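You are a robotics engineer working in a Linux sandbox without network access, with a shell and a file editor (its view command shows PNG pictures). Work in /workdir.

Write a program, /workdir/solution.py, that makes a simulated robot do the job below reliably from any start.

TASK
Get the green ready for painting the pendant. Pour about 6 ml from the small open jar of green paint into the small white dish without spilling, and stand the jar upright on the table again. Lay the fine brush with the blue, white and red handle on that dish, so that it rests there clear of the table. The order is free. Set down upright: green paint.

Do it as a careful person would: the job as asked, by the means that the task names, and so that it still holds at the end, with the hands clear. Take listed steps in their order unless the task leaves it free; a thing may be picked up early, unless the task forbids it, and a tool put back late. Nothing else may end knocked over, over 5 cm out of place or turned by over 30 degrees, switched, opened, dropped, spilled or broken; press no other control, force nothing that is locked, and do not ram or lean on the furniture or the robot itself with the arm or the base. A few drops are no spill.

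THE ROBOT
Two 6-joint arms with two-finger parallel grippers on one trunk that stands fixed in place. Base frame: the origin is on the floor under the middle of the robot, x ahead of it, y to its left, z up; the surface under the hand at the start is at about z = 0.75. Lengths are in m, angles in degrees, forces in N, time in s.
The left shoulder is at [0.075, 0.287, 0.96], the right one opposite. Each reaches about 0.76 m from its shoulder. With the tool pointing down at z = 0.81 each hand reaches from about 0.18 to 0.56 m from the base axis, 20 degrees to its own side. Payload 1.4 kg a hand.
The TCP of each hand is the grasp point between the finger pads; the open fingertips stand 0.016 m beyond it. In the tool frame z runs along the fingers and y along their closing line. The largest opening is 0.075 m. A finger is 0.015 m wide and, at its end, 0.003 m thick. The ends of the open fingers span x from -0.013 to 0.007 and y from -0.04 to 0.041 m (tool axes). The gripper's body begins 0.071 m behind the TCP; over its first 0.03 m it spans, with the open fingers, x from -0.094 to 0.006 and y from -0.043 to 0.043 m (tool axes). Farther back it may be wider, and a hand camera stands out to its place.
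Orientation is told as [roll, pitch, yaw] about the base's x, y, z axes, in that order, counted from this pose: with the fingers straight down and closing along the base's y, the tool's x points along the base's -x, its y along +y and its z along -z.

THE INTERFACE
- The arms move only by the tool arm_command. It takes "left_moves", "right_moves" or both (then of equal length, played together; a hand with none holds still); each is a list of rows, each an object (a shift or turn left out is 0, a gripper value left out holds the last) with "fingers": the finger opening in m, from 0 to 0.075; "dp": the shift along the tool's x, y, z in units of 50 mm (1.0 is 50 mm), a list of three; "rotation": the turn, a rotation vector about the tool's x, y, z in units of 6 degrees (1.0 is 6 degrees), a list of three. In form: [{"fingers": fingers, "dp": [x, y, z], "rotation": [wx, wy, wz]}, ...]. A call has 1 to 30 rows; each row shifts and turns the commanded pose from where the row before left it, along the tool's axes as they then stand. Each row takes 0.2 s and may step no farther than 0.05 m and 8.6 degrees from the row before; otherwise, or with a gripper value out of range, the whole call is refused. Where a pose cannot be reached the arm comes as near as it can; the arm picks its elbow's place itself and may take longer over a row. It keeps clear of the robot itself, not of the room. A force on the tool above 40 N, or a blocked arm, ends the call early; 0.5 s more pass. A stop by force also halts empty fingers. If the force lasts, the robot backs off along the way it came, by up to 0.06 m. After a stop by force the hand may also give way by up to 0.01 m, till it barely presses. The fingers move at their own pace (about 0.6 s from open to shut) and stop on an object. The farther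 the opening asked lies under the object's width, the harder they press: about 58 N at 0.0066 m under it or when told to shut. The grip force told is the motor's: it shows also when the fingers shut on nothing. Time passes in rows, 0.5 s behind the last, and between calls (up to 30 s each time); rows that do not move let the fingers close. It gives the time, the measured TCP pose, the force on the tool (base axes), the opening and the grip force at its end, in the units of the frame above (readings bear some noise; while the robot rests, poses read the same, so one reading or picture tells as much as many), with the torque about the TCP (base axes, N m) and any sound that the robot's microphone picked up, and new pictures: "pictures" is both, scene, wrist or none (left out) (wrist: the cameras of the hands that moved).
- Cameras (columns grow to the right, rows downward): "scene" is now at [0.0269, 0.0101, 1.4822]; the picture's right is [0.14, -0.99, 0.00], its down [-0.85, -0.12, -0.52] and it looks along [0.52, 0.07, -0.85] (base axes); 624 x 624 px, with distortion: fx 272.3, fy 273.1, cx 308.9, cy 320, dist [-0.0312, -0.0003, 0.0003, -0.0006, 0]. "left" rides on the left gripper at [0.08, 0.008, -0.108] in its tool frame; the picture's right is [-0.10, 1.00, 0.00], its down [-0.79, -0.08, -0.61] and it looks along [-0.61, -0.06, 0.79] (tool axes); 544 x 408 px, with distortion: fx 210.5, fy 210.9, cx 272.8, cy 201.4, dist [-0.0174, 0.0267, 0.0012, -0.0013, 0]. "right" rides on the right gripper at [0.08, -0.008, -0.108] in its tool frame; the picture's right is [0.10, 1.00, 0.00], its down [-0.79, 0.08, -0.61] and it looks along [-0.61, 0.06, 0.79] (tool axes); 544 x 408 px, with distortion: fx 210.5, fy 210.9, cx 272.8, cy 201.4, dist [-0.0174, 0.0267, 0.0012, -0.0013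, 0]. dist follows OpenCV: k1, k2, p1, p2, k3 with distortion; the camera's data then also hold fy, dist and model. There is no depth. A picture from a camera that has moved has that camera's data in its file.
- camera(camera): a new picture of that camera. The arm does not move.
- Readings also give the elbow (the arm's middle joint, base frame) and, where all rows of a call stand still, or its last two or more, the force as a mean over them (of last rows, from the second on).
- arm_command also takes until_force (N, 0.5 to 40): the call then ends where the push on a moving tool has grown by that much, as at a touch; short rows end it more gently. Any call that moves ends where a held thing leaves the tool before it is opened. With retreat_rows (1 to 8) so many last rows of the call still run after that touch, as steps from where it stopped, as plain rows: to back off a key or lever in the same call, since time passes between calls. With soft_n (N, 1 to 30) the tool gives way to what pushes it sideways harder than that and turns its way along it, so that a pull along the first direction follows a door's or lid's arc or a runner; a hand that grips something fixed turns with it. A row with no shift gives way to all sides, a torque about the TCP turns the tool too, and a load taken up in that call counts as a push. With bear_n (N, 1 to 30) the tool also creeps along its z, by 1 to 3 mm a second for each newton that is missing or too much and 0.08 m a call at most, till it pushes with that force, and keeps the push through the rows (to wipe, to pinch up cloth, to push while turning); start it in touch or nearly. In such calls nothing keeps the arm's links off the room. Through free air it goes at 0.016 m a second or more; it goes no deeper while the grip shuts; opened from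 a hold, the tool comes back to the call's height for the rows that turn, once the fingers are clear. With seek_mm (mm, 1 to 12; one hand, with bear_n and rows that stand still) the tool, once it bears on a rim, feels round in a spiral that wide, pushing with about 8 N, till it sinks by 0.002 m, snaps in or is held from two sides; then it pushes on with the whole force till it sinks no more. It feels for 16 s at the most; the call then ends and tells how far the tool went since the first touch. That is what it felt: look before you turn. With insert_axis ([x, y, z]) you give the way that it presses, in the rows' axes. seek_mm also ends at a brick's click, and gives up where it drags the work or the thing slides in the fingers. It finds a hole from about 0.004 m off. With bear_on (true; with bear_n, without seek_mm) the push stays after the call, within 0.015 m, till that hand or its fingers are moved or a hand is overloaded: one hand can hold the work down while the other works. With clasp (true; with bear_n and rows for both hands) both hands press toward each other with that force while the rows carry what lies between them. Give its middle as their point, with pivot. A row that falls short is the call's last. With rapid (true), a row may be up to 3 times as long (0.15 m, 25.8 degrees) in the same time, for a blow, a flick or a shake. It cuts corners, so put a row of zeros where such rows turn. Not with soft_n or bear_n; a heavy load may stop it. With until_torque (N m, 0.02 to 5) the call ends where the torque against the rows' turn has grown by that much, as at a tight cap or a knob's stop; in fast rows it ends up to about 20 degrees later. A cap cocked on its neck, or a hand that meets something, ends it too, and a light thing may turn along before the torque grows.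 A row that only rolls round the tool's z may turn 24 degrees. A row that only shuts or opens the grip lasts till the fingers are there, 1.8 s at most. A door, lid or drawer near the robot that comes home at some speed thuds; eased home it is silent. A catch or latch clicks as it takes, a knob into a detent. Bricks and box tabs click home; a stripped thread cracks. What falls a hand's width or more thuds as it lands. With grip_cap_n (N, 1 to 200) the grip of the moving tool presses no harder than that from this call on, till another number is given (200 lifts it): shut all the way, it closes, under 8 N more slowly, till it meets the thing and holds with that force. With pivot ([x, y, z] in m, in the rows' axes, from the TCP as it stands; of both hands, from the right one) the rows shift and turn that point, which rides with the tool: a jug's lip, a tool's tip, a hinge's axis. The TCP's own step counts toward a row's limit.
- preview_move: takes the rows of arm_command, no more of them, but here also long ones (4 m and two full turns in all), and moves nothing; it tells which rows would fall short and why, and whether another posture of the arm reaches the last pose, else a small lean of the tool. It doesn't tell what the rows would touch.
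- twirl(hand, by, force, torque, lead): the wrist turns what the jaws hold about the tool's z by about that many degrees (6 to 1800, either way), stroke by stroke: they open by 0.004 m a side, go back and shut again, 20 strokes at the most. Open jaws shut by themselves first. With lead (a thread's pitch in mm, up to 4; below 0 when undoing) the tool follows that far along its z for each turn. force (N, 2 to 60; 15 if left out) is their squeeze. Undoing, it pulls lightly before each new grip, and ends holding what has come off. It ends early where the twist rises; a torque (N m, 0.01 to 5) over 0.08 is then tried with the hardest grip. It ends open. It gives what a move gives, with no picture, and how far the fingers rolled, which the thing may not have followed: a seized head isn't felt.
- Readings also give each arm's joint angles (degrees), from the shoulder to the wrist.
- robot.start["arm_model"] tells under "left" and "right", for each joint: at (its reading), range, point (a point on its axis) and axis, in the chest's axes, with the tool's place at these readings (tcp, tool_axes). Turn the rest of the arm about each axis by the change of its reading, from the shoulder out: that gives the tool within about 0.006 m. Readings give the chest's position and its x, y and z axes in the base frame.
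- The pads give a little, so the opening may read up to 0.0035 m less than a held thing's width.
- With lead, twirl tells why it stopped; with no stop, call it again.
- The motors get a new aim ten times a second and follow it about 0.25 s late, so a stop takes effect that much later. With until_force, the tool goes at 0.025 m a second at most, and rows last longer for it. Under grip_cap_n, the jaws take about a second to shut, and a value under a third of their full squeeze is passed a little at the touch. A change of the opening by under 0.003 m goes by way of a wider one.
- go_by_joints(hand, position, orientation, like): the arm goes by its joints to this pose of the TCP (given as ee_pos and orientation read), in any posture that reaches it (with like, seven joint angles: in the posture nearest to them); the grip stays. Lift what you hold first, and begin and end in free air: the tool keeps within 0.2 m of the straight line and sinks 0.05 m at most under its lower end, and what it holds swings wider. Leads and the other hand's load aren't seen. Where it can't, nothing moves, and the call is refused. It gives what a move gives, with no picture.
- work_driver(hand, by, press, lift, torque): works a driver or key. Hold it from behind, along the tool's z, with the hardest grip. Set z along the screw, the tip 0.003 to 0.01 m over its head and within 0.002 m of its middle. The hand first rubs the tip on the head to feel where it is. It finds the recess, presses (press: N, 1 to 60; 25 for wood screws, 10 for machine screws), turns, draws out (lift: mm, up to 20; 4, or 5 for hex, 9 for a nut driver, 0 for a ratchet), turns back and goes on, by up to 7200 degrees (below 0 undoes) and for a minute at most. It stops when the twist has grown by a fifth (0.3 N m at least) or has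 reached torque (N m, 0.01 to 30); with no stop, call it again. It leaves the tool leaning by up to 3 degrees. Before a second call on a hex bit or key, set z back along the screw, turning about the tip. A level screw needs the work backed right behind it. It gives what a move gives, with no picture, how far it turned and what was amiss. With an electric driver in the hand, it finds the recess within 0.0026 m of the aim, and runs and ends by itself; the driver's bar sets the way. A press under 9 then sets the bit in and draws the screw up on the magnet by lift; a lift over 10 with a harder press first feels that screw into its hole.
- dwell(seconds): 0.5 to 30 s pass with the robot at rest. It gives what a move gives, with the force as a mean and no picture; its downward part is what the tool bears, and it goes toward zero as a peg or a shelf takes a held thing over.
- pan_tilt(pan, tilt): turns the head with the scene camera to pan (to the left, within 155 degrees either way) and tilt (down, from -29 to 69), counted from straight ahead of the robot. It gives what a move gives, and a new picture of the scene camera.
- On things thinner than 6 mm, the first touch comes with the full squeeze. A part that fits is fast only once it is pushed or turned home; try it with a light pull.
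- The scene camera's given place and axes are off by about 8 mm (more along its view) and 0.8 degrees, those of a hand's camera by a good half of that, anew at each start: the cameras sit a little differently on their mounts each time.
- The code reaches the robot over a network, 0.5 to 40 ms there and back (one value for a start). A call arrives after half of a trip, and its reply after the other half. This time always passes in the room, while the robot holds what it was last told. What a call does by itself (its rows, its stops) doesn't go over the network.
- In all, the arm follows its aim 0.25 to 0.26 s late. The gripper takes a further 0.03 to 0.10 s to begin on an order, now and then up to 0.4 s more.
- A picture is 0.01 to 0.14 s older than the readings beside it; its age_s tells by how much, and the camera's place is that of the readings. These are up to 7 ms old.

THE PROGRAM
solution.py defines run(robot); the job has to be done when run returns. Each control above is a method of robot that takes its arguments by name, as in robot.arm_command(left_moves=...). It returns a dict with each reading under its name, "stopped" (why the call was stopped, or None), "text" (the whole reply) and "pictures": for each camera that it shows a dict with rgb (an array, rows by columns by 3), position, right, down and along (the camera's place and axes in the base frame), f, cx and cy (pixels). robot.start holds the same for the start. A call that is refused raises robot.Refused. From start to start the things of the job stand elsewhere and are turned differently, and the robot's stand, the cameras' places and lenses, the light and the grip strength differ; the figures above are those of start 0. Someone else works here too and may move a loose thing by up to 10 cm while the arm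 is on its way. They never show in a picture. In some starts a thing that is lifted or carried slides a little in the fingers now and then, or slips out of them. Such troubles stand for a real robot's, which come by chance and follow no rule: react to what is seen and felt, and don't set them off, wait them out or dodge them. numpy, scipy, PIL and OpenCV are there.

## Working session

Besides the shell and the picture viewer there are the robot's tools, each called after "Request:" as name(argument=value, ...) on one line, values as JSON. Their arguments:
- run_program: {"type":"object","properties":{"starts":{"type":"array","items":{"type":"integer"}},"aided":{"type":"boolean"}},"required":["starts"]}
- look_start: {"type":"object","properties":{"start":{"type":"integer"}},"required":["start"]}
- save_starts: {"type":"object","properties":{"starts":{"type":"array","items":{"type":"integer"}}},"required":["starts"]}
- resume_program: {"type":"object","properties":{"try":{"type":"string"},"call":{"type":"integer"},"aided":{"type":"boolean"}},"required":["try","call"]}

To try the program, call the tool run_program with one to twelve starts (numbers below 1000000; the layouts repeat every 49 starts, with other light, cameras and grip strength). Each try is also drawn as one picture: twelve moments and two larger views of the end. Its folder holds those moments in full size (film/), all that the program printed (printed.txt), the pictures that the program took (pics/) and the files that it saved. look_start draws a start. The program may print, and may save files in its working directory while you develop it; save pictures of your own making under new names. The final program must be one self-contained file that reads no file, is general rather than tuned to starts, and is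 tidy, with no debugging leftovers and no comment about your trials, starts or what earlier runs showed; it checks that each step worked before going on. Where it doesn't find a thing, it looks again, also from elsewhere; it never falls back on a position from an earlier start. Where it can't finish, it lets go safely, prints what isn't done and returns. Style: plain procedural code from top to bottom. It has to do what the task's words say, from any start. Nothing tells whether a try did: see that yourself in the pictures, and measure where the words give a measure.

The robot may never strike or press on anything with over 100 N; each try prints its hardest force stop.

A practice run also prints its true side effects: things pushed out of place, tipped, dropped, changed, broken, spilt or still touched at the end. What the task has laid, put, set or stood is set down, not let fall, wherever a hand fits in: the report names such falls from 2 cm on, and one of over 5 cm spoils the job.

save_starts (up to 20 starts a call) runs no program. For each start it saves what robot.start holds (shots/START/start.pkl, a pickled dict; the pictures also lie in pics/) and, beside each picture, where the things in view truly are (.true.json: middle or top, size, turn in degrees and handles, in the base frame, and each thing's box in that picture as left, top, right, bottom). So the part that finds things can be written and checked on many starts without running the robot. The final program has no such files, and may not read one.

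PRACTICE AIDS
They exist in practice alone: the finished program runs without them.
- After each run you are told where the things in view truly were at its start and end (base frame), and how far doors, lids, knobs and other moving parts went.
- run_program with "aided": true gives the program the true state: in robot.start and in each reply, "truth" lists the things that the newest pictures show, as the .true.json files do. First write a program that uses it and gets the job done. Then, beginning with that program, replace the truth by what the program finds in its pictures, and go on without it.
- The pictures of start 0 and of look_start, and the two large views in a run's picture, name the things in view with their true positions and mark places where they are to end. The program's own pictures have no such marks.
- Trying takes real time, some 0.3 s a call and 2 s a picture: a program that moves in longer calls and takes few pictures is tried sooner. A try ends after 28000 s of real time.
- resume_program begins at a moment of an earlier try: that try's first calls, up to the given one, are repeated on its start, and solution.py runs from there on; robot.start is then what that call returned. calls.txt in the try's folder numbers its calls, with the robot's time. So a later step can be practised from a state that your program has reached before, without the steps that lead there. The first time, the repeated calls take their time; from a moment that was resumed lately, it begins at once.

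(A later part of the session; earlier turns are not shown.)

```bash
cd /workdir; ls; ls src runs; cut -c1-600 runs/013_start8/printed.txt | head -40
```

```text
dev.py
kin.py
lib0.py
mont.py
pics
runs
shots
solution.py
src
start0
t1.py
t2.py
t3.py
t4.py
t5.py
t6.py
tab.py
runs:
002_start1
004_start11
005_start11
006_start11
007_start11
008_start11
009_start11
011_start109
011_start158
011_start207
011_start256
011_start305
011_start60
012_start8
013_start8

src:
a_head.py
b_geom.py
c_scene.py
d_fit.py
e_move.py
{'stopped': None, 'text': 'every row is in reach', 'every row is in reach': '', 'truth': [{'name': 'green paint jar', 'centre': [0.712, 0.004, 0.768], 'size': [0.031, 0.031, 0.037], 'yaw': 97.0, 'tilt': 0, 'foot_top_z': [0.75, 0.787]}, {'name': 'mixing dish', 'centre': [0.294, 0.132, 0.763], 'size': [0.088, 0.086, 0.026], 'yaw': -111.0, 'tilt': 0, 'foot_top_z': [0.75, 0.776]}, {'name': 'work table', 'top': [0.765, 0.05, 0.75], 'size': [1.44, 0.59], 'yaw': -90.0}, {'name': 'fine paint brush', 'centre': [0.268, -0.078, 0.753], 'size': [0.19, 0.005, 0.005], 'yaw': 91.0, 'tilt': 0, 'foot_top_z': [
{'stopped': None, 'text': "left hand would fall short: row 2, 3 (row 2: the arm would meet the robot's body; short by 0.009 m and 0.0 degrees; no clear posture reaches the last pose from here)", 'left hand would fall short': "row 2, 3 (row 2: the arm would meet the robot's body; short by 0.009 m and 0.0 degrees; no clear posture reaches the last pose from here)", 'truth': [{'name': 'green paint jar', 'centre': [0.712, 0.004, 0.768], 'size': [0.031, 0.031, 0.037], 'yaw': 97.0, 'tilt': 0, 'foot_top_z': [0.75, 0.787]}, {'name': 'mixing dish', 'centre': [0.294, 0.132, 0.763], 'size': [0.088, 0.086
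['stopped', 'text', 'clock', 'left_ee_pos', 'left_orientation', 'left_ft_force', 'left_mean force', 'left_ft_torque', 'left_width', 'left_grasp_force', 'left_joint angles', 'left_elbow', 'right_ee_pos', 'right_orientation', 'right_ft_force', 'right_mean force', 'right_ft_torque', 'right_width', 'right_grasp_force', 'right_joint angles', 'right_elbow', 'chest position', 'chest axes', 'head pan, tilt', 'truth', 'pictures']
['stopped', 'text', 'clock', 'left_ee_pos', 'left_orientation', 'left_ft_force', 'left_ft_torque', 'left_width', 'left_grasp_force', 'left_joint angles', 'left_elbow', 'right_ee_pos', 'right_orientation', 'right_ft_force', 'right_ft_torque', 'right_width', 'right_grasp_force', 'right_joint angles', 'right_elbow', 'chest position', 'chest axes', 'head pan, tilt', 'truth', 'pictures']
```

```bash
cd /workdir; for f in src/*.py; do echo "#### $f"; cat $f; done
```

```text
#### src/a_head.py
"""Pour about 6 ml of green paint into the dish, stand the jar up again, lay the fine brush on the dish."""
import cv2
import numpy as np
from scipy import ndimage
from scipy.optimize import least_squares, minimize
from scipy.spatial.transform import Rotation

HANDS = ("left", "right")
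SIDE = {"left": 1, "right": -1}
UP = np.array([0.0, 0.0, 1.0])
TOOL_DOWN = np.diag([-1.0, 1.0, -1.0])

# The things of the job (m).
TABLE_Z = 0.75
DISH_RADIUS = 0.0435
RIM_Z = TABLE_Z + 0.026
JAR_HEIGHT = 0.037
JAR_Z = TABLE_Z + JAR_HEIGHT / 2
JAR_PROFILE = ((0.0, 0.0135), (0.002, 0.0148), (0.023, 0.0148), (0.029, 0.012), (0.037, 0.012))  # height, radius
BRUSH_Z = TABLE_Z + 0.0025
BRUSH_RED = (-0.092, -0.040)  # stretches along the brush, from its middle toward the bristles
BRUSH_WHITE = (-0.032, 0.025)
BRUSH_BLUE = (0.034, 0.066)

# The edge of a finger as its camera sees it: tool x, distance from the pad, tool z.
FINGER_OUTLINE = ((-0.032, 0.0007, -0.02), (-0.0075, 0.0007, 0.016), (0.0065, 0.0007, 0.016),
                  (0.0065, 0.0028, 0.016), (0.0065, 0.0075, -0.011), (0.0065, 0.0196, -0.04))
#### src/b_geom.py

# ---------------------------------------------------------------- geometry

def unit(vector):
    return np.asarray(vector, float) / np.linalg.norm(vector)


def turn_matrix(rotation_vector):
    return cv2.Rodrigues(np.asarray(rotation_vector, float))[0]


def turn_vector(matrix):
    return Rotation.from_matrix(matrix).as_rotvec()


def heading(yaw):
    return np.array([np.cos(np.radians(yaw)), np.sin(np.radians(yaw)), 0.0])


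def yaw_of(vector):
    return float(np.degrees(np.arctan2(vector[1], vector[0])))


def wrap(angle):
    return (angle + 180.0) % 360.0 - 180.0


def gap(a, b):
    """Distance between two points as seen from above."""
    return float(np.hypot(a[0] - b[0], a[1] - b[1]))


def at_height(point, z):
    return np.array([point[0], point[1], z])


def tool_axes(yaw, lean):
    """Tool axes with a level closing line; the fingers lean from straight down toward the yaw."""
    return Rotation.from_euler("yz", [-lean, yaw], degrees=True).as_matrix() @ TOOL_DOWN


def project(picture, points):
    """Pixels (column, row) of points in the frame that the picture's camera is given in."""
    axes = np.array([picture["right"], picture["down"], picture["along"]])
    local = (np.asarray(points, float) - picture["position"]) @ axes.T
    depth = np.maximum(local[..., 2], 1e-3)
    x, y = np.clip(local[..., 0] / depth, -2, 2), np.clip(local[..., 1] / depth, -2, 2)
    k1, k2, p1, p2, k3 = picture.get("dist", np.zeros(5))
    r2 = x * x + y * y
    radial = 1 + r2 * (k1 + r2 * (k2 + r2 * k3))
    u = x * radial + 2 * p1 * x * y + p2 * (r2 + 2 * x * x)
    v = y * radial + 2 * p2 * x * y + p1 * (r2 + 2 * y * y)
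    return np.stack([picture["f"] * u + picture["cx"], picture.get("fy", picture["f"]) * v + picture["cy"]], -1)


def sample(image, pixels):
    """Image values at a two-dimensional array of pixels."""
    return cv2.remap(image, pixels.astype(np.float32), None, cv2.INTER_LINEAR, borderMode=cv2.BORDER_REPLICATE)


def level_grid(middle, half_x, half_y, cell):
    """Points of a level plane: rows run along x, columns along y."""
    x, y = np.meshgrid(np.arange(-half_x, half_x, cell), np.arange(-half_y, half_y, cell), indexing="ij")
    return np.stack([x, y, 0 * x], -1) + middle


def top_view(picture, grid):
    return sample(picture["rgb"].astype(np.float32), project(picture, grid))


def shifted(image, offset):
    """The image read at an offset of (rows, columns)."""
    matrix = np.float32([[1, 0, -offset[1]], [0, 1, -offset[0]]])
    return cv2.warpAffine(image, matrix, image.shape[1::-1], borderMode=cv2.BORDER_REPLICATE)

#### src/c_scene.py

# ---------------------------------------------------------------- finding things

def greenness(rgb):
    rgb = rgb.astype(np.float32)
    return (rgb[..., 1] - np.maximum(rgb[..., 0], rgb[..., 2])) / (rgb[..., 1] + 20)


def search_dish(picture, middle, half_x, half_y, cell=0.002):
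    """Middle of the rim of a pale disc of the dish's size, or None."""
    grid = level_grid(at_height(middle, RIM_Z), half_x, half_y, cell)
    pale = np.log(cv2.GaussianBlur(top_view(picture, grid).min(-1), (0, 0), 0.7) + 15)
    steps = []
    for yaw in range(0, 360, 15):
        way = heading(yaw) / cell
        steps.append(shifted(pale, way * (DISH_RADIUS - 0.004)) - shifted(pale, way * (DISH_RADIUS + 0.005)))
    score = np.sort(np.minimum(steps, 0.8), axis=0)[3:18].mean(0)
    best = np.unravel_index(score.argmax(), score.shape)
    DEBUG["dish"] = score, grid
    return grid[best] if score[best] > 0.25 else None


def search_jar(picture, middle, half_x, half_y):
    """Middles of the solid green patches of the jar's size, the likeliest first."""
    green = greenness(picture["rgb"])
    pale = picture["rgb"].min(-1).astype(np.float32)
    count, _, stats, centres = cv2.connectedComponentsWithStats((green > 0.15).astype(np.uint8))
    grid = level_grid(at_height(middle, JAR_Z + 0.003), half_x, half_y, 0.003).reshape(-1, 3)
    pixels = project(picture, grid)
    ring = np.array([heading(yaw) for yaw in range(0, 360, 20)])
    shape = np.concatenate([ring * radius + UP * (z - JAR_HEIGHT / 2) for z, radius in JAR_PROFILE])
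    found = []
    for label in range(1, count):
        if stats[label, cv2.CC_STAT_AREA] < 15:
            continue
        distances = np.linalg.norm(pixels - centres[label], axis=1)
        if distances.min() > 3:
            continue
        place = at_height(grid[distances.argmin()], JAR_Z)
        inside = np.zeros(green.shape, np.uint8)
        outline = cv2.convexHull(np.round(project(picture, place + shape) * 16).astype(np.int32))
        cv2.fillConvexPoly(inside, outline, 1, shift=4)
        away = cv2.distanceTransform(1 - inside, cv2.DIST_L2, 3) / np.sqrt(inside.sum())
        around = (away > 0.1) & (away < 0.5)
        inside = inside > 0
        filled = np.clip(green[inside] / 0.3, 0, 1).mean() - 3 * np.mean(green[around] > 0.15)
        whiteness = np.log((np.percentile(pale[inside], 70) + 15) / (np.median(pale[around]) + 15))
        found.append((filled - max(whiteness, -0.2), place))
    found.sort(key=lambda entry: -entry[0])
    DEBUG["jar"] = found
    return [place for score, place in found if score > 0.4]


def search_brush(picture, middle, half_x, half_y, cell=0.002, yaws=range(0, 180, 3)):
    """(middle, yaw toward the bristles) of a thin line that is red, then white, then blue; or None."""
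    grid = level_grid(at_height(middle, BRUSH_Z), half_x, half_y, cell)
    r, g, b = np.moveaxis(np.log(top_view(picture, grid) + 20), -1, 0)
    colours = np.stack([r - g, (r + g + b) / 3, b - r], -1)
    best = (0.0, None, None)
    size = int(np.hypot(*grid.shape[:2]))
    for yaw in yaws:
        cos, sin = heading(yaw)[:2]
        matrix = np.array([[sin, cos, 0], [cos, -sin, 0]])
        matrix[:, 2] = np.array([half_y, half_x]) / cell - matrix[:, :2].sum(1) * size / 2
        turned = cv2.warpAffine(colours, matrix, (size, size), flags=cv2.INTER_LINEAR | cv2.WARP_INVERSE_MAP)
        aside = round(0.008 / cell)
        ridge = turned - np.maximum(np.roll(turned, aside, 0), np.roll(turned, -aside, 0))
        ridge = np.clip(ridge / np.float32([0.35, 0.3, 0.35]), -0.3, 1)
        for sense in (1, -1):
            parts = []
            for channel, (first, last) in enumerate((BRUSH_RED, BRUSH_WHITE, BRUSH_BLUE)):
                mean = cv2.blur(ridge[..., channel], (round((last - first) / cell) | 1, 1))
                parts.append(np.maximum(np.roll(mean, -sense * round((first + last) / 2 / cell), 1), 0))
            score = parts[0] * (0.3 + 0.7 * parts[1]) * (0.05 + 0.95 * parts[2])
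            row, column = np.unravel_index(score.argmax(), score.shape)
            if score[row, column] > best[0]:
                offset = (column - size / 2) * heading(yaw) + (row - size / 2) * heading(yaw + 90)
                best = (score[row, column], at_height(middle, BRUSH_Z) + offset * cell, yaw + 90 - 90 * sense)
    DEBUG["brush"] = best
    return best[1:] if best[0] > 0.08 else None

#### src/d_fit.py

# ---------------------------------------------------------------- measuring with a hand's camera

def along_outline(corners, count):
    """Evenly spaced pixels on a polyline, and the normals on its left."""
    sides = np.diff(corners, axis=0)
    lengths = np.maximum(np.linalg.norm(sides, axis=1), 1e-9)
    ends = np.cumsum(lengths)
    at = (np.arange(count) + 0.5) / count * ends[-1]
    side = np.searchsorted(ends, at)
    way = sides[side] / lengths[side, None]
    return corners[side + 1] - way * (ends[side] - at)[:, None], way[:, ::-1] * [1, -1]


def edge_steps(image, pixels, normals, reach):
    """How much higher the image is just inside an outline than just outside it."""
    inside, outside = sample(image, np.array([pixels - reach * normals, pixels + reach * normals]))
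    return inside - outside


def fit(score, guess, spread, reaches):
    """The parameters near a guess that make score(parameters, reach) greatest, from coarse to fine."""
    for reach in reaches:
        simplex = guess + np.vstack([np.zeros(len(guess)), np.diag(spread) * reach])
        result = minimize(lambda values: -score(values, reach), guess, method="Nelder-Mead",
                          options={"initial_simplex": simplex, "xatol": 5e-5, "fatol": 1e-3})
        guess = result.x
    return guess, -result.fun


def across_view(picture, half, step):
    """Shifts on a grid at right angles to the camera's view."""
    steps = np.arange(-half, half + step / 2, step)
    return [a * picture["right"] + b * picture["down"] for a in steps for b in steps]


def fit_fingers(picture, opening):
    """How far the camera sits from its told place, from the fingers' outline; all in tool axes."""
    dark = -np.log(cv2.GaussianBlur(picture["rgb"].astype(np.float32).mean(-1), (0, 0), 0.7) + 15)

    def score(shift, reach):
        steps = []
        for side in (1, -1):
            corners = (np.array(FINGER_OUTLINE) + [0, opening / 2, 0]) * [1, side, 1]
            pixels, normals = along_outline(project(picture, corners - shift), 90)
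            steps.append(edge_steps(dark, pixels, side * normals, reach))
        return np.tanh(np.array(steps) / 0.8).mean()

    guess = max(across_view(picture, 0.012, 0.002), key=lambda shift: score(shift, 3))
    return fit(score, guess, np.full(3, 0.001), (3, 1.5, 0.8))


def jar_outline(picture, middle, axis):
    first = unit(np.cross(axis, picture["right"]))
    angles = np.linspace(0, 2 * np.pi, 32, endpoint=False)[:, None]
    ring = np.cos(angles) * first + np.sin(angles) * np.cross(axis, first)
    points = np.concatenate([middle + ring * radius + axis * (z - JAR_HEIGHT / 2) for z, radius in JAR_PROFILE])
    hull = cv2.convexHull(project(picture, points).astype(np.float32))[:, 0]
    return np.vstack([hull, hull[:1]])


def fit_jar(picture, guess, axis=UP, search=0.03):
    """Middle of the jar from its outline, and how well that fits (0 to 1)."""
    smooth = cv2.GaussianBlur(picture["rgb"].astype(np.float32), (0, 0), 0.7)
    image = np.dstack([np.log(smooth + 10), greenness(smooth)])
    sight = unit(guess - picture["position"])
    frame = np.array([picture["right"], np.cross(sight, picture["right"]), sight])

    def score(shift, reach):
        steps = edge_steps(image, *along_outline(jar_outline(picture, guess + shift @ frame, axis), 120), reach)
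        return np.mean(0.6 * np.tanh(steps[:, 3] / 0.2) + 0.4 * np.tanh(np.linalg.norm(steps[:, :3], axis=1) / 0.8))

    best = max(across_view(picture, search, 0.003), key=lambda shift: score(frame @ shift, 4))
    shift, quality = fit(score, frame @ best, np.array([0.0007, 0.0007, 0.003]), (4, 2, 1))
    return guess + shift @ frame, score(shift, 2.5)


def rim_outline(picture, middle, slope):
    angles = np.linspace(0, -2 * np.pi, 73)
    ring = np.stack([np.cos(angles), np.sin(angles)], -1) * DISH_RADIUS
    return project(picture, middle + np.column_stack([ring, ring @ slope]))


def fit_dish(picture, guess):
    """Middle of the dish's rim from its outline, and how well that fits (0 to 1)."""
    pale = np.log(cv2.GaussianBlur(picture["rgb"].astype(np.float32).min(-1), (0, 0), 0.7) + 60)

    def score(values, reach):
        outline = rim_outline(picture, guess + values[:3], values[3:])
        return np.tanh(edge_steps(pale, *along_outline(outline, 144), reach) / 0.5).mean() - values[3:] @ values[3:]

    values, quality = fit(score, np.zeros(5), np.array([0.001, 0.001, 0.002, 0.01, 0.01]), (5, 2.5, 1, 1))
    DEBUG["slope"] = values[3:]
    return guess + values[:3], score(values, 2.5)

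#### src/e_move.py

# ---------------------------------------------------------------- moving
# A pose is (position, yaw, lean), as tool_axes takes them.

class Setback(Exception):
    """A step did not work; the scene has to be looked at afresh."""


def tool_pose(job, hand):
    """Measured position and axes of a tool."""
    turn = Rotation.from_euler("xyz", job.reading[hand + "_orientation"], degrees=True)
    return np.array(job.reading[hand + "_ee_pos"]), turn.as_matrix() @ TOOL_DOWN


def commanded(job, hand):
    position, axes = job.command[hand]
    yaw = yaw_of(axes[:, 1]) - 90
    return position.copy(), yaw, np.degrees(np.arctan2(axes[:, 2] @ heading(yaw), -axes[2, 2]))


def shoulder(job, hand):
    return np.array(job.robot.start["arm_model"][hand]["point"][0]) + job.robot.start["chest position"]


def outward(job, hand, point):
    """Yaw from a shoulder toward a point."""
    return yaw_of(point - shoulder(job, hand))


def arm_chain(job, hand, joints):
    """Tool position, tool axes, and each joint's point and axis at the given joint angles."""
    model = job.robot.start["arm_model"][hand]
    turn, offset = np.array(job.robot.start["chest axes"]).T, np.array(job.robot.start["chest position"])
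    points, axes = [], []
    for angle, rest, point, axis in zip(joints, model["at"], np.array(model["point"]), np.array(model["axis"])):
        points.append(turn @ point + offset)
        axes.append(turn @ axis)
        turn = turn @ turn_matrix(axis * np.radians(angle - rest))
        offset = points[-1] - turn @ point
    return turn @ model["tcp"] + offset, turn @ np.array(model["tool_axes"]).T, np.array(points), np.array(axes)


def posture(job, hand, pose, spare=0.008):
    """Joint angles that reach a pose with some length to spare, or None."""
    position, yaw, lean = pose
    out = outward(job, hand, position)
    goal, goal_axes = position + spare * heading(out), tool_axes(yaw, lean)
    ranges = np.array(job.robot.start["arm_model"][hand]["range"])
    joints = np.array([-SIDE[hand] * out, 45, 0, 85, 40, 90, SIDE[hand] * np.clip(wrap(yaw - out), -90, 90)])
    for _ in range(25):
        tcp, axes, points, joint_axes = arm_chain(job, hand, joints)
        error = np.concatenate([goal - tcp, 0.2 * cv2.Rodrigues(goal_axes @ axes.T)[0][:, 0]])
        if np.linalg.norm(error) < 5e-4:
            return joints
        jacobian = np.vstack([np.cross(joint_axes, tcp - points).T, 0.2 * joint_axes.T])
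        change = np.degrees(jacobian.T @ np.linalg.solve(jacobian @ jacobian.T + 5e-5 * np.eye(6), error))
        joints = np.clip(joints + change * min(1, 25 / np.abs(change).max()), ranges[:, 0] + 3, ranges[:, 1] - 3)
    return None


def swing(job, hand, start, end):
    """Poses from one pose to another that go round the shoulder, so that they stay within reach."""
    centre = shoulder(job, hand)
    ends = []
    for position, yaw, lean in (start, end):
        out = outward(job, hand, position)
        ends.append([out, gap(position, centre), position[2], wrap(yaw - out), lean])
    count = int(np.max(np.abs(np.subtract(*ends)) / [12, 0.1, 0.1, 24, 24])) + 1
    return [(at_height(centre + heading(out) * radius, z), out + twist, lean)
            for out, radius, z, twist, lean in np.linspace(*ends, count + 1)[1:]]


def rows_through(job, hand, poses, stride, turn):
    """Rows that lead the commanded pose through poses, by at most a stride (m) and a turn (degrees) each."""
    position, axes = job.command[hand]
    rows = []
    for goal, yaw, lean in poses:
        goal_axes = tool_axes(yaw, lean)
        rotation = turn_vector(axes.T @ goal_axes)
        count = int(max(np.linalg.norm(goal - position) / stride, np.degrees(np.linalg.norm(rotation)) / turn)) + 1
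        for index in range(count):
            shift = (axes @ turn_matrix(rotation * index / count)).T @ (goal - position) / count
            rows.append({"dp": (shift / 0.05).tolist(), "rotation": (np.degrees(rotation) / count / 6).tolist()})
        position, axes = goal, goal_axes
    return rows


def move(job, hand, poses, stride=0.02, turn=5.0):
    """Lead a tool through poses; tell whether it got there."""
    rows = rows_through(job, hand, poses, stride, turn)
    arrived = True
    for first in range(0, len(rows), 30):
        job.reading = job.robot.arm_command(**{hand + "_moves": rows[first:first + 30]})
        if job.reading["stopped"] or "out of reach" in job.reading["text"]:
            arrived = False
            break
    position, yaw, lean = poses[-1]
    job.command[hand] = (np.array(position), tool_axes(yaw, lean)) if arrived else tool_pose(job, hand)
    return arrived


def shift_by(job, hand, shift, stride=0.008):
    position, yaw, lean = commanded(job, hand)
    return move(job, hand, [(position + shift, yaw, lean)], stride)


def swing_to(job, hand, pose, stride=0.03, turn=6.0):
    for _ in range(2):
        if move(job, hand, swing(job, hand, commanded(job, hand), pose), stride, turn):
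            return
    raise Setback(f"the {hand} arm did not get where it was sent")


def set_fingers(job, hand, opening, **options):
    rows = [{"fingers": opening}] * 3
    job.reading = job.robot.arm_command(**{hand + "_moves": rows}, **options)
    return job.reading[hand + "_width"]


def lower_to_touch(job, hand, depth):
    """Lower a tool in small steps till it stops following; tell whether it met something."""
    heights = [tool_pose(job, hand)[0][2]]
    for _ in range(round(depth / TOUCH_STEP)):
        shift_by(job, hand, -TOUCH_STEP * UP)
        heights.append(tool_pose(job, hand)[0][2])
        if len(heights) > 2 and heights[-3] - heights[-1] < 0.7 * TOUCH_STEP and job.reading[hand + "_ft_force"][2] > 5:
            return True
    return False


def hand_picture(job, hand):
    picture = dict(job.robot.camera(camera=hand)["pictures"][hand])
    picture["position"] = picture["position"] + tool_pose(job, hand)[1] @ job.camera_shift[hand]
    return picture


def park(job, hand):
    """Raise a hand and swing it aside, out of the head camera's view of the work."""
    rest = (np.array([0.34, 0.44 * SIDE[hand], 1.02]), 0.0, 50.0)
    position, yaw, lean = commanded(job, hand)
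    if np.linalg.norm(position - rest[0]) < 0.005:
        return
    if position[2] < TRAVEL_Z:
        back = min(0.03, max(gap(position, shoulder(job, hand)) - 0.4, 0))
        move(job, hand, [(at_height(position - back * heading(outward(job, hand, position)), TRAVEL_Z), yaw, lean)])
    swing_to(job, hand, rest)


def calibrate_camera(job, hand):
    """Find where a hand's camera sits on its mount, from the open fingers in its picture."""
    position, axes = tool_pose(job, hand)
    picture = hand_picture(job, hand)
    picture["position"] = picture["position"] - position
    for key in ("position", "right", "down", "along"):
        picture[key] = axes.T @ picture[key]
    shift, quality = fit_fingers(picture, job.reading[hand + "_width"])
    LOG("camera", hand, shift * 1000, quality)
    if quality > 0.3 and np.linalg.norm(shift) < 0.02:
        job.camera_shift[hand] = shift
```

```bash
cd /workdir; cat dev.py mont.py lib0.py kin.py
```

```text
import json,pickle,sys,time,glob
DEBUG={}
for _f in sorted(glob.glob('/workdir/src/[a-y]_*.py')): exec(compile(open(_f).read(),_f,'exec'))
np.set_printoptions(precision=1,suppress=True,linewidth=170)
def L(f): return pickle.load(open(glob.glob(f)[0],'rb'))
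def rpose(r,h):
    return np.array(r[h+'_ee_pos']),Rotation.from_euler('xyz',r[h+'_orientation'],degrees=True).as_matrix()@TOOL_DOWN
def intool(r,h):
    p,R=rpose(r,h);P=dict(r['pictures'][h]);P['position']=R.T@(P['position']-p)
    for k in ['right','down','along']:P[k]=R.T@P[k]
    return P
def rays(P,uv):
    x=cv2.undistortPoints(np.array(uv,float).reshape(-1,1,2),np.array([[P['f'],0,P['cx']],[0,P['fy'],P['cy']],[0,0,1]]),P['dist'])[:,0]
    return np.c_[x,np.ones(len(x))]@np.array([P['right'],P['down'],P['along']])
def tile(ims,cols,name='/workdir/pics/m.png'):
    h=max(i.shape[0] for i in ims);w=max(i.shape[1] for i in ims)
    W=np.zeros((h*((len(ims)+cols-1)//cols),w*cols,3),np.uint8)
    for i,im in enumerate(ims):W[(i//cols)*h:(i//cols)*h+im.shape[0],(i%cols)*w:(i%cols)*w+im.shape[1]]=im
    cv2.imwrite(name,W[...,::-1])
import sys,glob
from PIL import Image,ImageDraw
# usage: mont.py cols scale crop(x0,y0,x1,y1|-) files
cols=int(sys.argv[1]);sc=float(sys.argv[2]);crop=sys.argv[3];fs=sys.argv[4:]
ims=[]
for f in fs:
    im=Image.open(f).convert('RGB')
    if crop!='-': im=im.crop(tuple(map(int,crop.split(','))))
    if 'left' in f or 'right' in f: im=im.rotate(180)
    im=im.resize((int(im.width*sc),int(im.height*sc)),Image.BICUBIC)
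    ImageDraw.Draw(im).text((2,2),f[-28:],fill=(255,255,0));ims.append(im)
w=max(i.width for i in ims);h=max(i.height for i in ims)
W=Image.new('RGB',(w*cols,h*((len(ims)+cols-1)//cols)))
for i,im in enumerate(ims):W.paste(im,((i%cols)*w,(i//cols)*h))
W.save('/workdir/pics/m.png')
import pickle,sys
np.set_printoptions(precision=4,suppress=True,linewidth=170)
S={'cmd':{},'n':0}
def log(*a):
    with open('log.txt','a') as f: print(*a,file=f)
def pose(r,h):
    return np.array(r[h+'_ee_pos']),Rot.from_euler('xyz',r[h+'_orientation'],degrees=True).as_matrix()@DOWN
def eul(R): return Rot.from_matrix(R@DOWN).as_euler('xyz',degrees=True)
def keep(r,name):
    pickle.dump(r,open('r%02d_%s.pkl'%(S['n'],name),'wb'));S['n']+=1
def init(robot):
    for h in ['left','right']: S['cmd'][h]=pose(robot.start,h)
def move(robot,h,p,R,fingers=None,step=0.03,turn=6,pictures='none',still=0,**kw):
    p0,R0=S['cmd'][h];p=np.array(p,float)
    w=Rot.from_matrix(R0.T@R).as_rotvec()
    n=max(1,int(np.ceil(max(np.linalg.norm(p-p0)/step,np.degrees(np.linalg.norm(w))/turn))))
    rows=[]
    for i in range(n):
        Ri=R0@rotv(w*i/n)
        row={'dp':list(Ri.T@(p-p0)/n/0.05),'rotation':list(np.degrees(w)/n/6)}
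        if fingers is not None: row['fingers']=fingers
        rows.append(row)
    rows+=[{'dp':[0,0,0]}]*still
    for i in range(0,len(rows),30):
        r=robot.arm_command(**{h+'_moves':rows[i:i+30]},pictures=pictures if i+30>=len(rows) else 'none',**kw)
        ex=[l for l in r['text'].split('\n') if not l.startswith(('left_','right_','chest','head','clock','stops so')) and 'joints allow' not in l]
        if ex: log('  !!',ex)
        if 'out of reach' in r['text'] and S.get('strict',True): raise SystemExit
    S['cmd'][h]=(p,R)
    pm,Rm=pose(r,h)
    log('t=%.1f'%r['clock'],h,'cmd',p,eul(R).round(1),'err',((pm-p)*1000).round(1),np.degrees(Rot.from_matrix(Rm@R.T).as_rotvec()).round(1),'F',r[h+'_ft_force'],'w',r[h+'_width'],r[h+'_grasp_force'],'q',r[h+'_joint angles'],r['stopped'])
    return r
def thing(r,n):
    T=r.get('truth')
    if isinstance(T,dict): T=T.get('things',sum([v if isinstance(v,list) else v.get('things',[]) for v in T.values() if isinstance(v,(list,dict))],[]))
    for t in T or []:
        if t['name']==n:return t
import numpy as np
from scipy.spatial.transform import Rotation as Rot
DOWN=np.diag([-1.,1.,-1.])
def rotv(v): return Rot.from_rotvec(v).as_matrix()
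def tool_R(yaw,tilt,roll=0):
    return Rot.from_euler('xyz',[roll,-tilt,yaw],degrees=True).as_matrix()@DOWN
def fk(m,q,chest=np.array([0,0,0.96])):
    R=np.eye(3);t=chest.copy();pts=[];axs=[]
    for i in range(7):
        a=np.array(m['axis'][i]);p=np.array(m['point'][i])
        pts.append(R@p+t);axs.append(R@a)
        Ri=rotv(a*np.radians(q[i]-m['at'][i]))
        t=t+R@(p-Ri@p);R=R@Ri
    return R@np.array(m['tcp'])+t,R@np.array(m['tool_axes']).T,np.array(pts),np.array(axs)
def ik(m,p,R,q0,n=60):
    q=np.array(q0,float);lo,hi=np.array(m['range']).T
    for _ in range(n):
        pp,RR,pts,axs=fk(m,q)
        e=np.r_[p-pp,0.2*Rot.from_matrix(R@RR.T).as_rotvec()]
        if np.linalg.norm(e)<1e-4:break
        J=np.vstack([np.cross(axs,pp-pts).T,0.2*axs.T])
        dq=np.degrees(J.T@np.linalg.solve(J@J.T+1e-4*np.eye(6),e))
        q=np.clip(q+dq*min(1,20/abs(dq).max()),lo,hi)
    return q,np.linalg.norm(e)
```

View /workdir/start0/pics/000_scene.png

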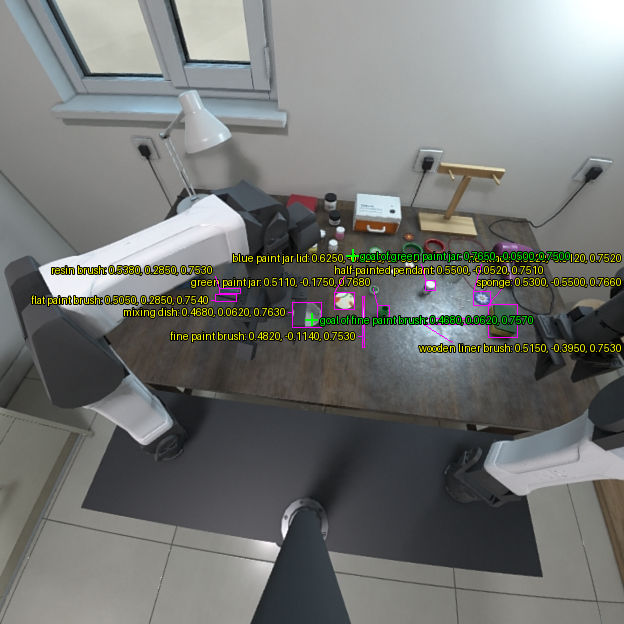

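```bash
cd /workdir; ls runs/012_start8 runs/009_start11 runs/004_start11 | head -120; cat tab.py t4.py; python -c "
import pickle
s=pickle.load(open('shots/0/start.pkl','rb'))
print(s['arm_model']['left']); print(s['arm_model']['right']); print(s['text'][:1500])"
```

```text
runs/004_start11:
calls.txt
film
film.png
pics
printed.txt
r00_a.pkl
r01_b.pkl
r02_c.pkl
r03_d.pkl
r04_e.pkl
r05_f.pkl
solution.py

runs/009_start11:
calls.txt
film
film.png
pics
printed.txt
r00_lift.pkl
r01_emptya.pkl
r02_emptyb.pkl
r03_t90.pkl
r04_t90.pkl
r05_t90.pkl
r06_t90.pkl
r07_after90a.pkl
r08_after90b.pkl
r09_t90.pkl
r10_t90.pkl
r11_t90.pkl
r12_t90.pkl
r13_t90.pkl
r14_t90.pkl
r15_after90a.pkl
r16_after90b.pkl
r17_t100.pkl
r18_t100.pkl
r19_t100.pkl
r20_t100.pkl
r21_after100a.pkl
r22_after100b.pkl
r23_t100.pkl
r24_t100.pkl
r25_t100.pkl
r26_t100.pkl
r27_t100.pkl
r28_t100.pkl
r29_after100a.pkl
r30_after100b.pkl
r31_t110.pkl
r32_t110.pkl
r33_t110.pkl
r34_t110.pkl
r35_after110a.pkl
r36_after110b.pkl
r37_t110.pkl
r38_t110.pkl
r39_t110.pkl
r40_t110.pkl
r41_t110.pkl
r42_t110.pkl
r43_t110.pkl
r44_after110a.pkl
r45_after110b.pkl
solution.py

runs/012_start8:
calls.txt
film
film.png
log.txt
pics
printed.txt
r00_left75.pkl
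r01_left30.pkl
r02_right75.pkl
r03_right30.pkl
r04_scene.pkl
r05_b100.pkl
r06_b45.pkl
r07_bgrip.pkl
r08_blift.pkl
r09_bover.pkl
r10_bdown.pkl
r11_bdown.pkl
r12_bdown.pkl
r13_bdown.pkl
r14_bdown.pkl
r15_bdown.pkl
r16_bopen.pkl
r17_bup.pkl
r18_end.pkl
r19_far.pkl
r20_far.pkl
r21_far.pkl
r22_far.pkl
r23_far.pkl
r24_far.pkl
solution.py
import json,pickle,glob,numpy as np
allnames={}
for s in range(39):
    th={}
    for c in ['scene','left','right']:
        for t in json.load(open(f'shots/{s}/pics/000_{c}.true.json'))['things']:
            th.setdefault(t['name'],t)
            allnames.setdefault(t['name'],t)
    d=pickle.load(open(f'shots/{s}/start.pkl','rb'))
    o=f'{s:2d} '
    for n in ['green paint jar','mixing dish','fine paint brush']:
        t=th.get(n)
        o+= f"{n[:5]} {t['centre']} {t.get('size')} {t.get('yaw')} | " if t else f'{n[:5]} None | '
    print(o, th.get('work table',{}).get('top'),th.get('work table',{}).get('yaw'))
for n,t in allnames.items(): print(t)
import json,pickle,sys,time,glob
DEBUG={}
exec(''.join(open(f'src/{n}.py').read() for n in ['a_head','b_geom','c_scene']))
np.set_printoptions(precision=0,suppress=True)
M=np.array([0.47,0,0])
for s in sorted(int(p.split('/')[1]) for p in glob.glob('shots/*')):
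    d=pickle.load(open(f'shots/{s}/start.pkl','rb'));P=d['pictures']['scene']
    T={t['name']:t for t in json.load(open(f'shots/{s}/pics/000_scene.true.json'))['things']}
    t0=time.process_time()
    search_dish(P,M,0.4,0.5);search_jar(P,M,0.4,0.5);search_brush(P,M,0.4,0.5)
    sc,g=DEBUG['dish'];D=np.array(T['mixing dish']['centre']);near=np.linalg.norm(g[...,:2]-D[:2],axis=-1)<0.035
    J=T['green paint jar']['centre'];B=T['fine paint brush']
    jt=max([a for a,p in DEBUG['jar'] if gap(p,J)<0.035]+[-1]);jf=max([a for a,p in DEBUG['jar'] if gap(p,J)>=0.035]+[-1])
    b=DEBUG['brush'];e=b[1]-B['centre']
    print(s,'dish %.2f %.2f'%(sc[near].max(),sc[~near].max()),'jar %.2f %.2f'%(jt,jf),'brush %.2f'%b[0],'%d %d %d'%(e@heading(B['yaw'])*1000,e@heading(B['yaw']+90)*1000,wrap(b[2]-B['yaw'])),''.join('v' if 'box' in T[n] else '-' for n in ['mixing dish','green paint jar','fine paint brush']))
print(time.process_time()-t0)
{'at': [39.93, 9.18, 0.0, 84.68, 86.07, 89.88, 39.9], 'range': [[-148.0, 173.0], [-88.0, 118.0], [0.0, 0.0], [2.0, 175.0], [-88.0, 88.0], [2.0, 178.0], [-118.0, 118.0]], 'point': [[0.06, 0.3, -0.0409], [0.0753, 0.2871, 0.0], [0.0753, 0.2871, 0.0], [0.1076, 0.2601, 0.2606], [0.2982, 0.1006, 0.304], [0.3285, 0.0752, 0.23], [0.2982, 0.1005, 0.1947]], 'axis': [[0.0, 0.0, -1.0], [0.6419, 0.7668, 0.0], [0.0, 0.0, 0.0], [0.6419, 0.7668, 0.0], [0.6419, 0.7668, 0.0], [0.7668, -0.6419, 0.0012], [0.0004, 0.0023, 1.0]], 'slides': [False, False, False, False, False, False, False], 'tcp': [0.2542, 0.1002, 0.0637], 'tool_axes': [[-1.0, 0.0006, 0.0004], [0.0006, 1.0, -0.0023], [-0.0004, -0.0023, -1.0]]}
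{'at': [-35.37, 4.95, 0.0, 98.53, 76.3, 90.46, -35.3], 'range': [[-148.0, 173.0], [-88.0, 118.0], [0.0, 0.0], [2.0, 175.0], [-88.0, 88.0], [2.0, 178.0], [-118.0, 118.0]], 'point': [[0.06, -0.3, -0.0409], [0.0763, -0.3116, 0.0], [0.0763, -0.3116, 0.0], [0.0949, -0.3247, 0.263], [0.3006, -0.4707, 0.2643], [0.333, -0.4938, 0.1904], [0.3008, -0.4712, 0.155]], 'axis': [[0.0, 0.0, 1.0], [0.5788, 0.8155, 0.0], [0.0, 0.0, 0.0], [0.5788, 0.8155, 0.0], [0.5788, 0.8155, 0.0], [-0.8155, 0.5788, -0.004], [-0.0014, -0.0088, -1.0]], 'slides': [False, False, False, False, False, False, False], 'tcp': [0.2566, -0.4723, 0.024], 'tool_axes': [[-1.0, 0.0012, 0.0013], [0.0012, 1.0, -0.0088], [-0.0014, -0.0088, -1.0]]}
clock: 0.0
left_ee_pos: [0.2541, 0.1002, 1.0238]
left_orientation: [-0.1, 0.0, 0.0]
left_ft_force: [0.0, 0.0, -0.4]
left_ft_torque: [0.0, -0.03, 0.01]
left_width: 0.0752
left_grasp_force: 0.0
left_joint angles: [39.9, 9.2, 0.0, 84.7, 86.1, 89.9, 39.9]
left_elbow: [0.1061, 0.2579, 1.2178]
right_ee_pos: [0.2566, -0.4724, 0.9841]
right_orientation: [-0.5, 0.1, -0.1]
right_ft_force: [-0.1, 0.2, -0.3]
right_ft_torque: [0.03, -0.01, 0.0]
right_width: 0.075
right_grasp_force: 0.1
right_joint angles: [-35.4, 4.9, 0.0, 98.5, 76.3, 90.5, -35.3]
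right_elbow: [0.094, -0.3256, 1.2227]
chest position: [-0.0001, -0.0001, 0.9599]
chest axes: [[1.0, -0.0002, 0.0], [0.0002, 1.0, 0.0], [0.0, 0.0, 1.0]]
head pan, tilt: [7.9, 58.7]
```

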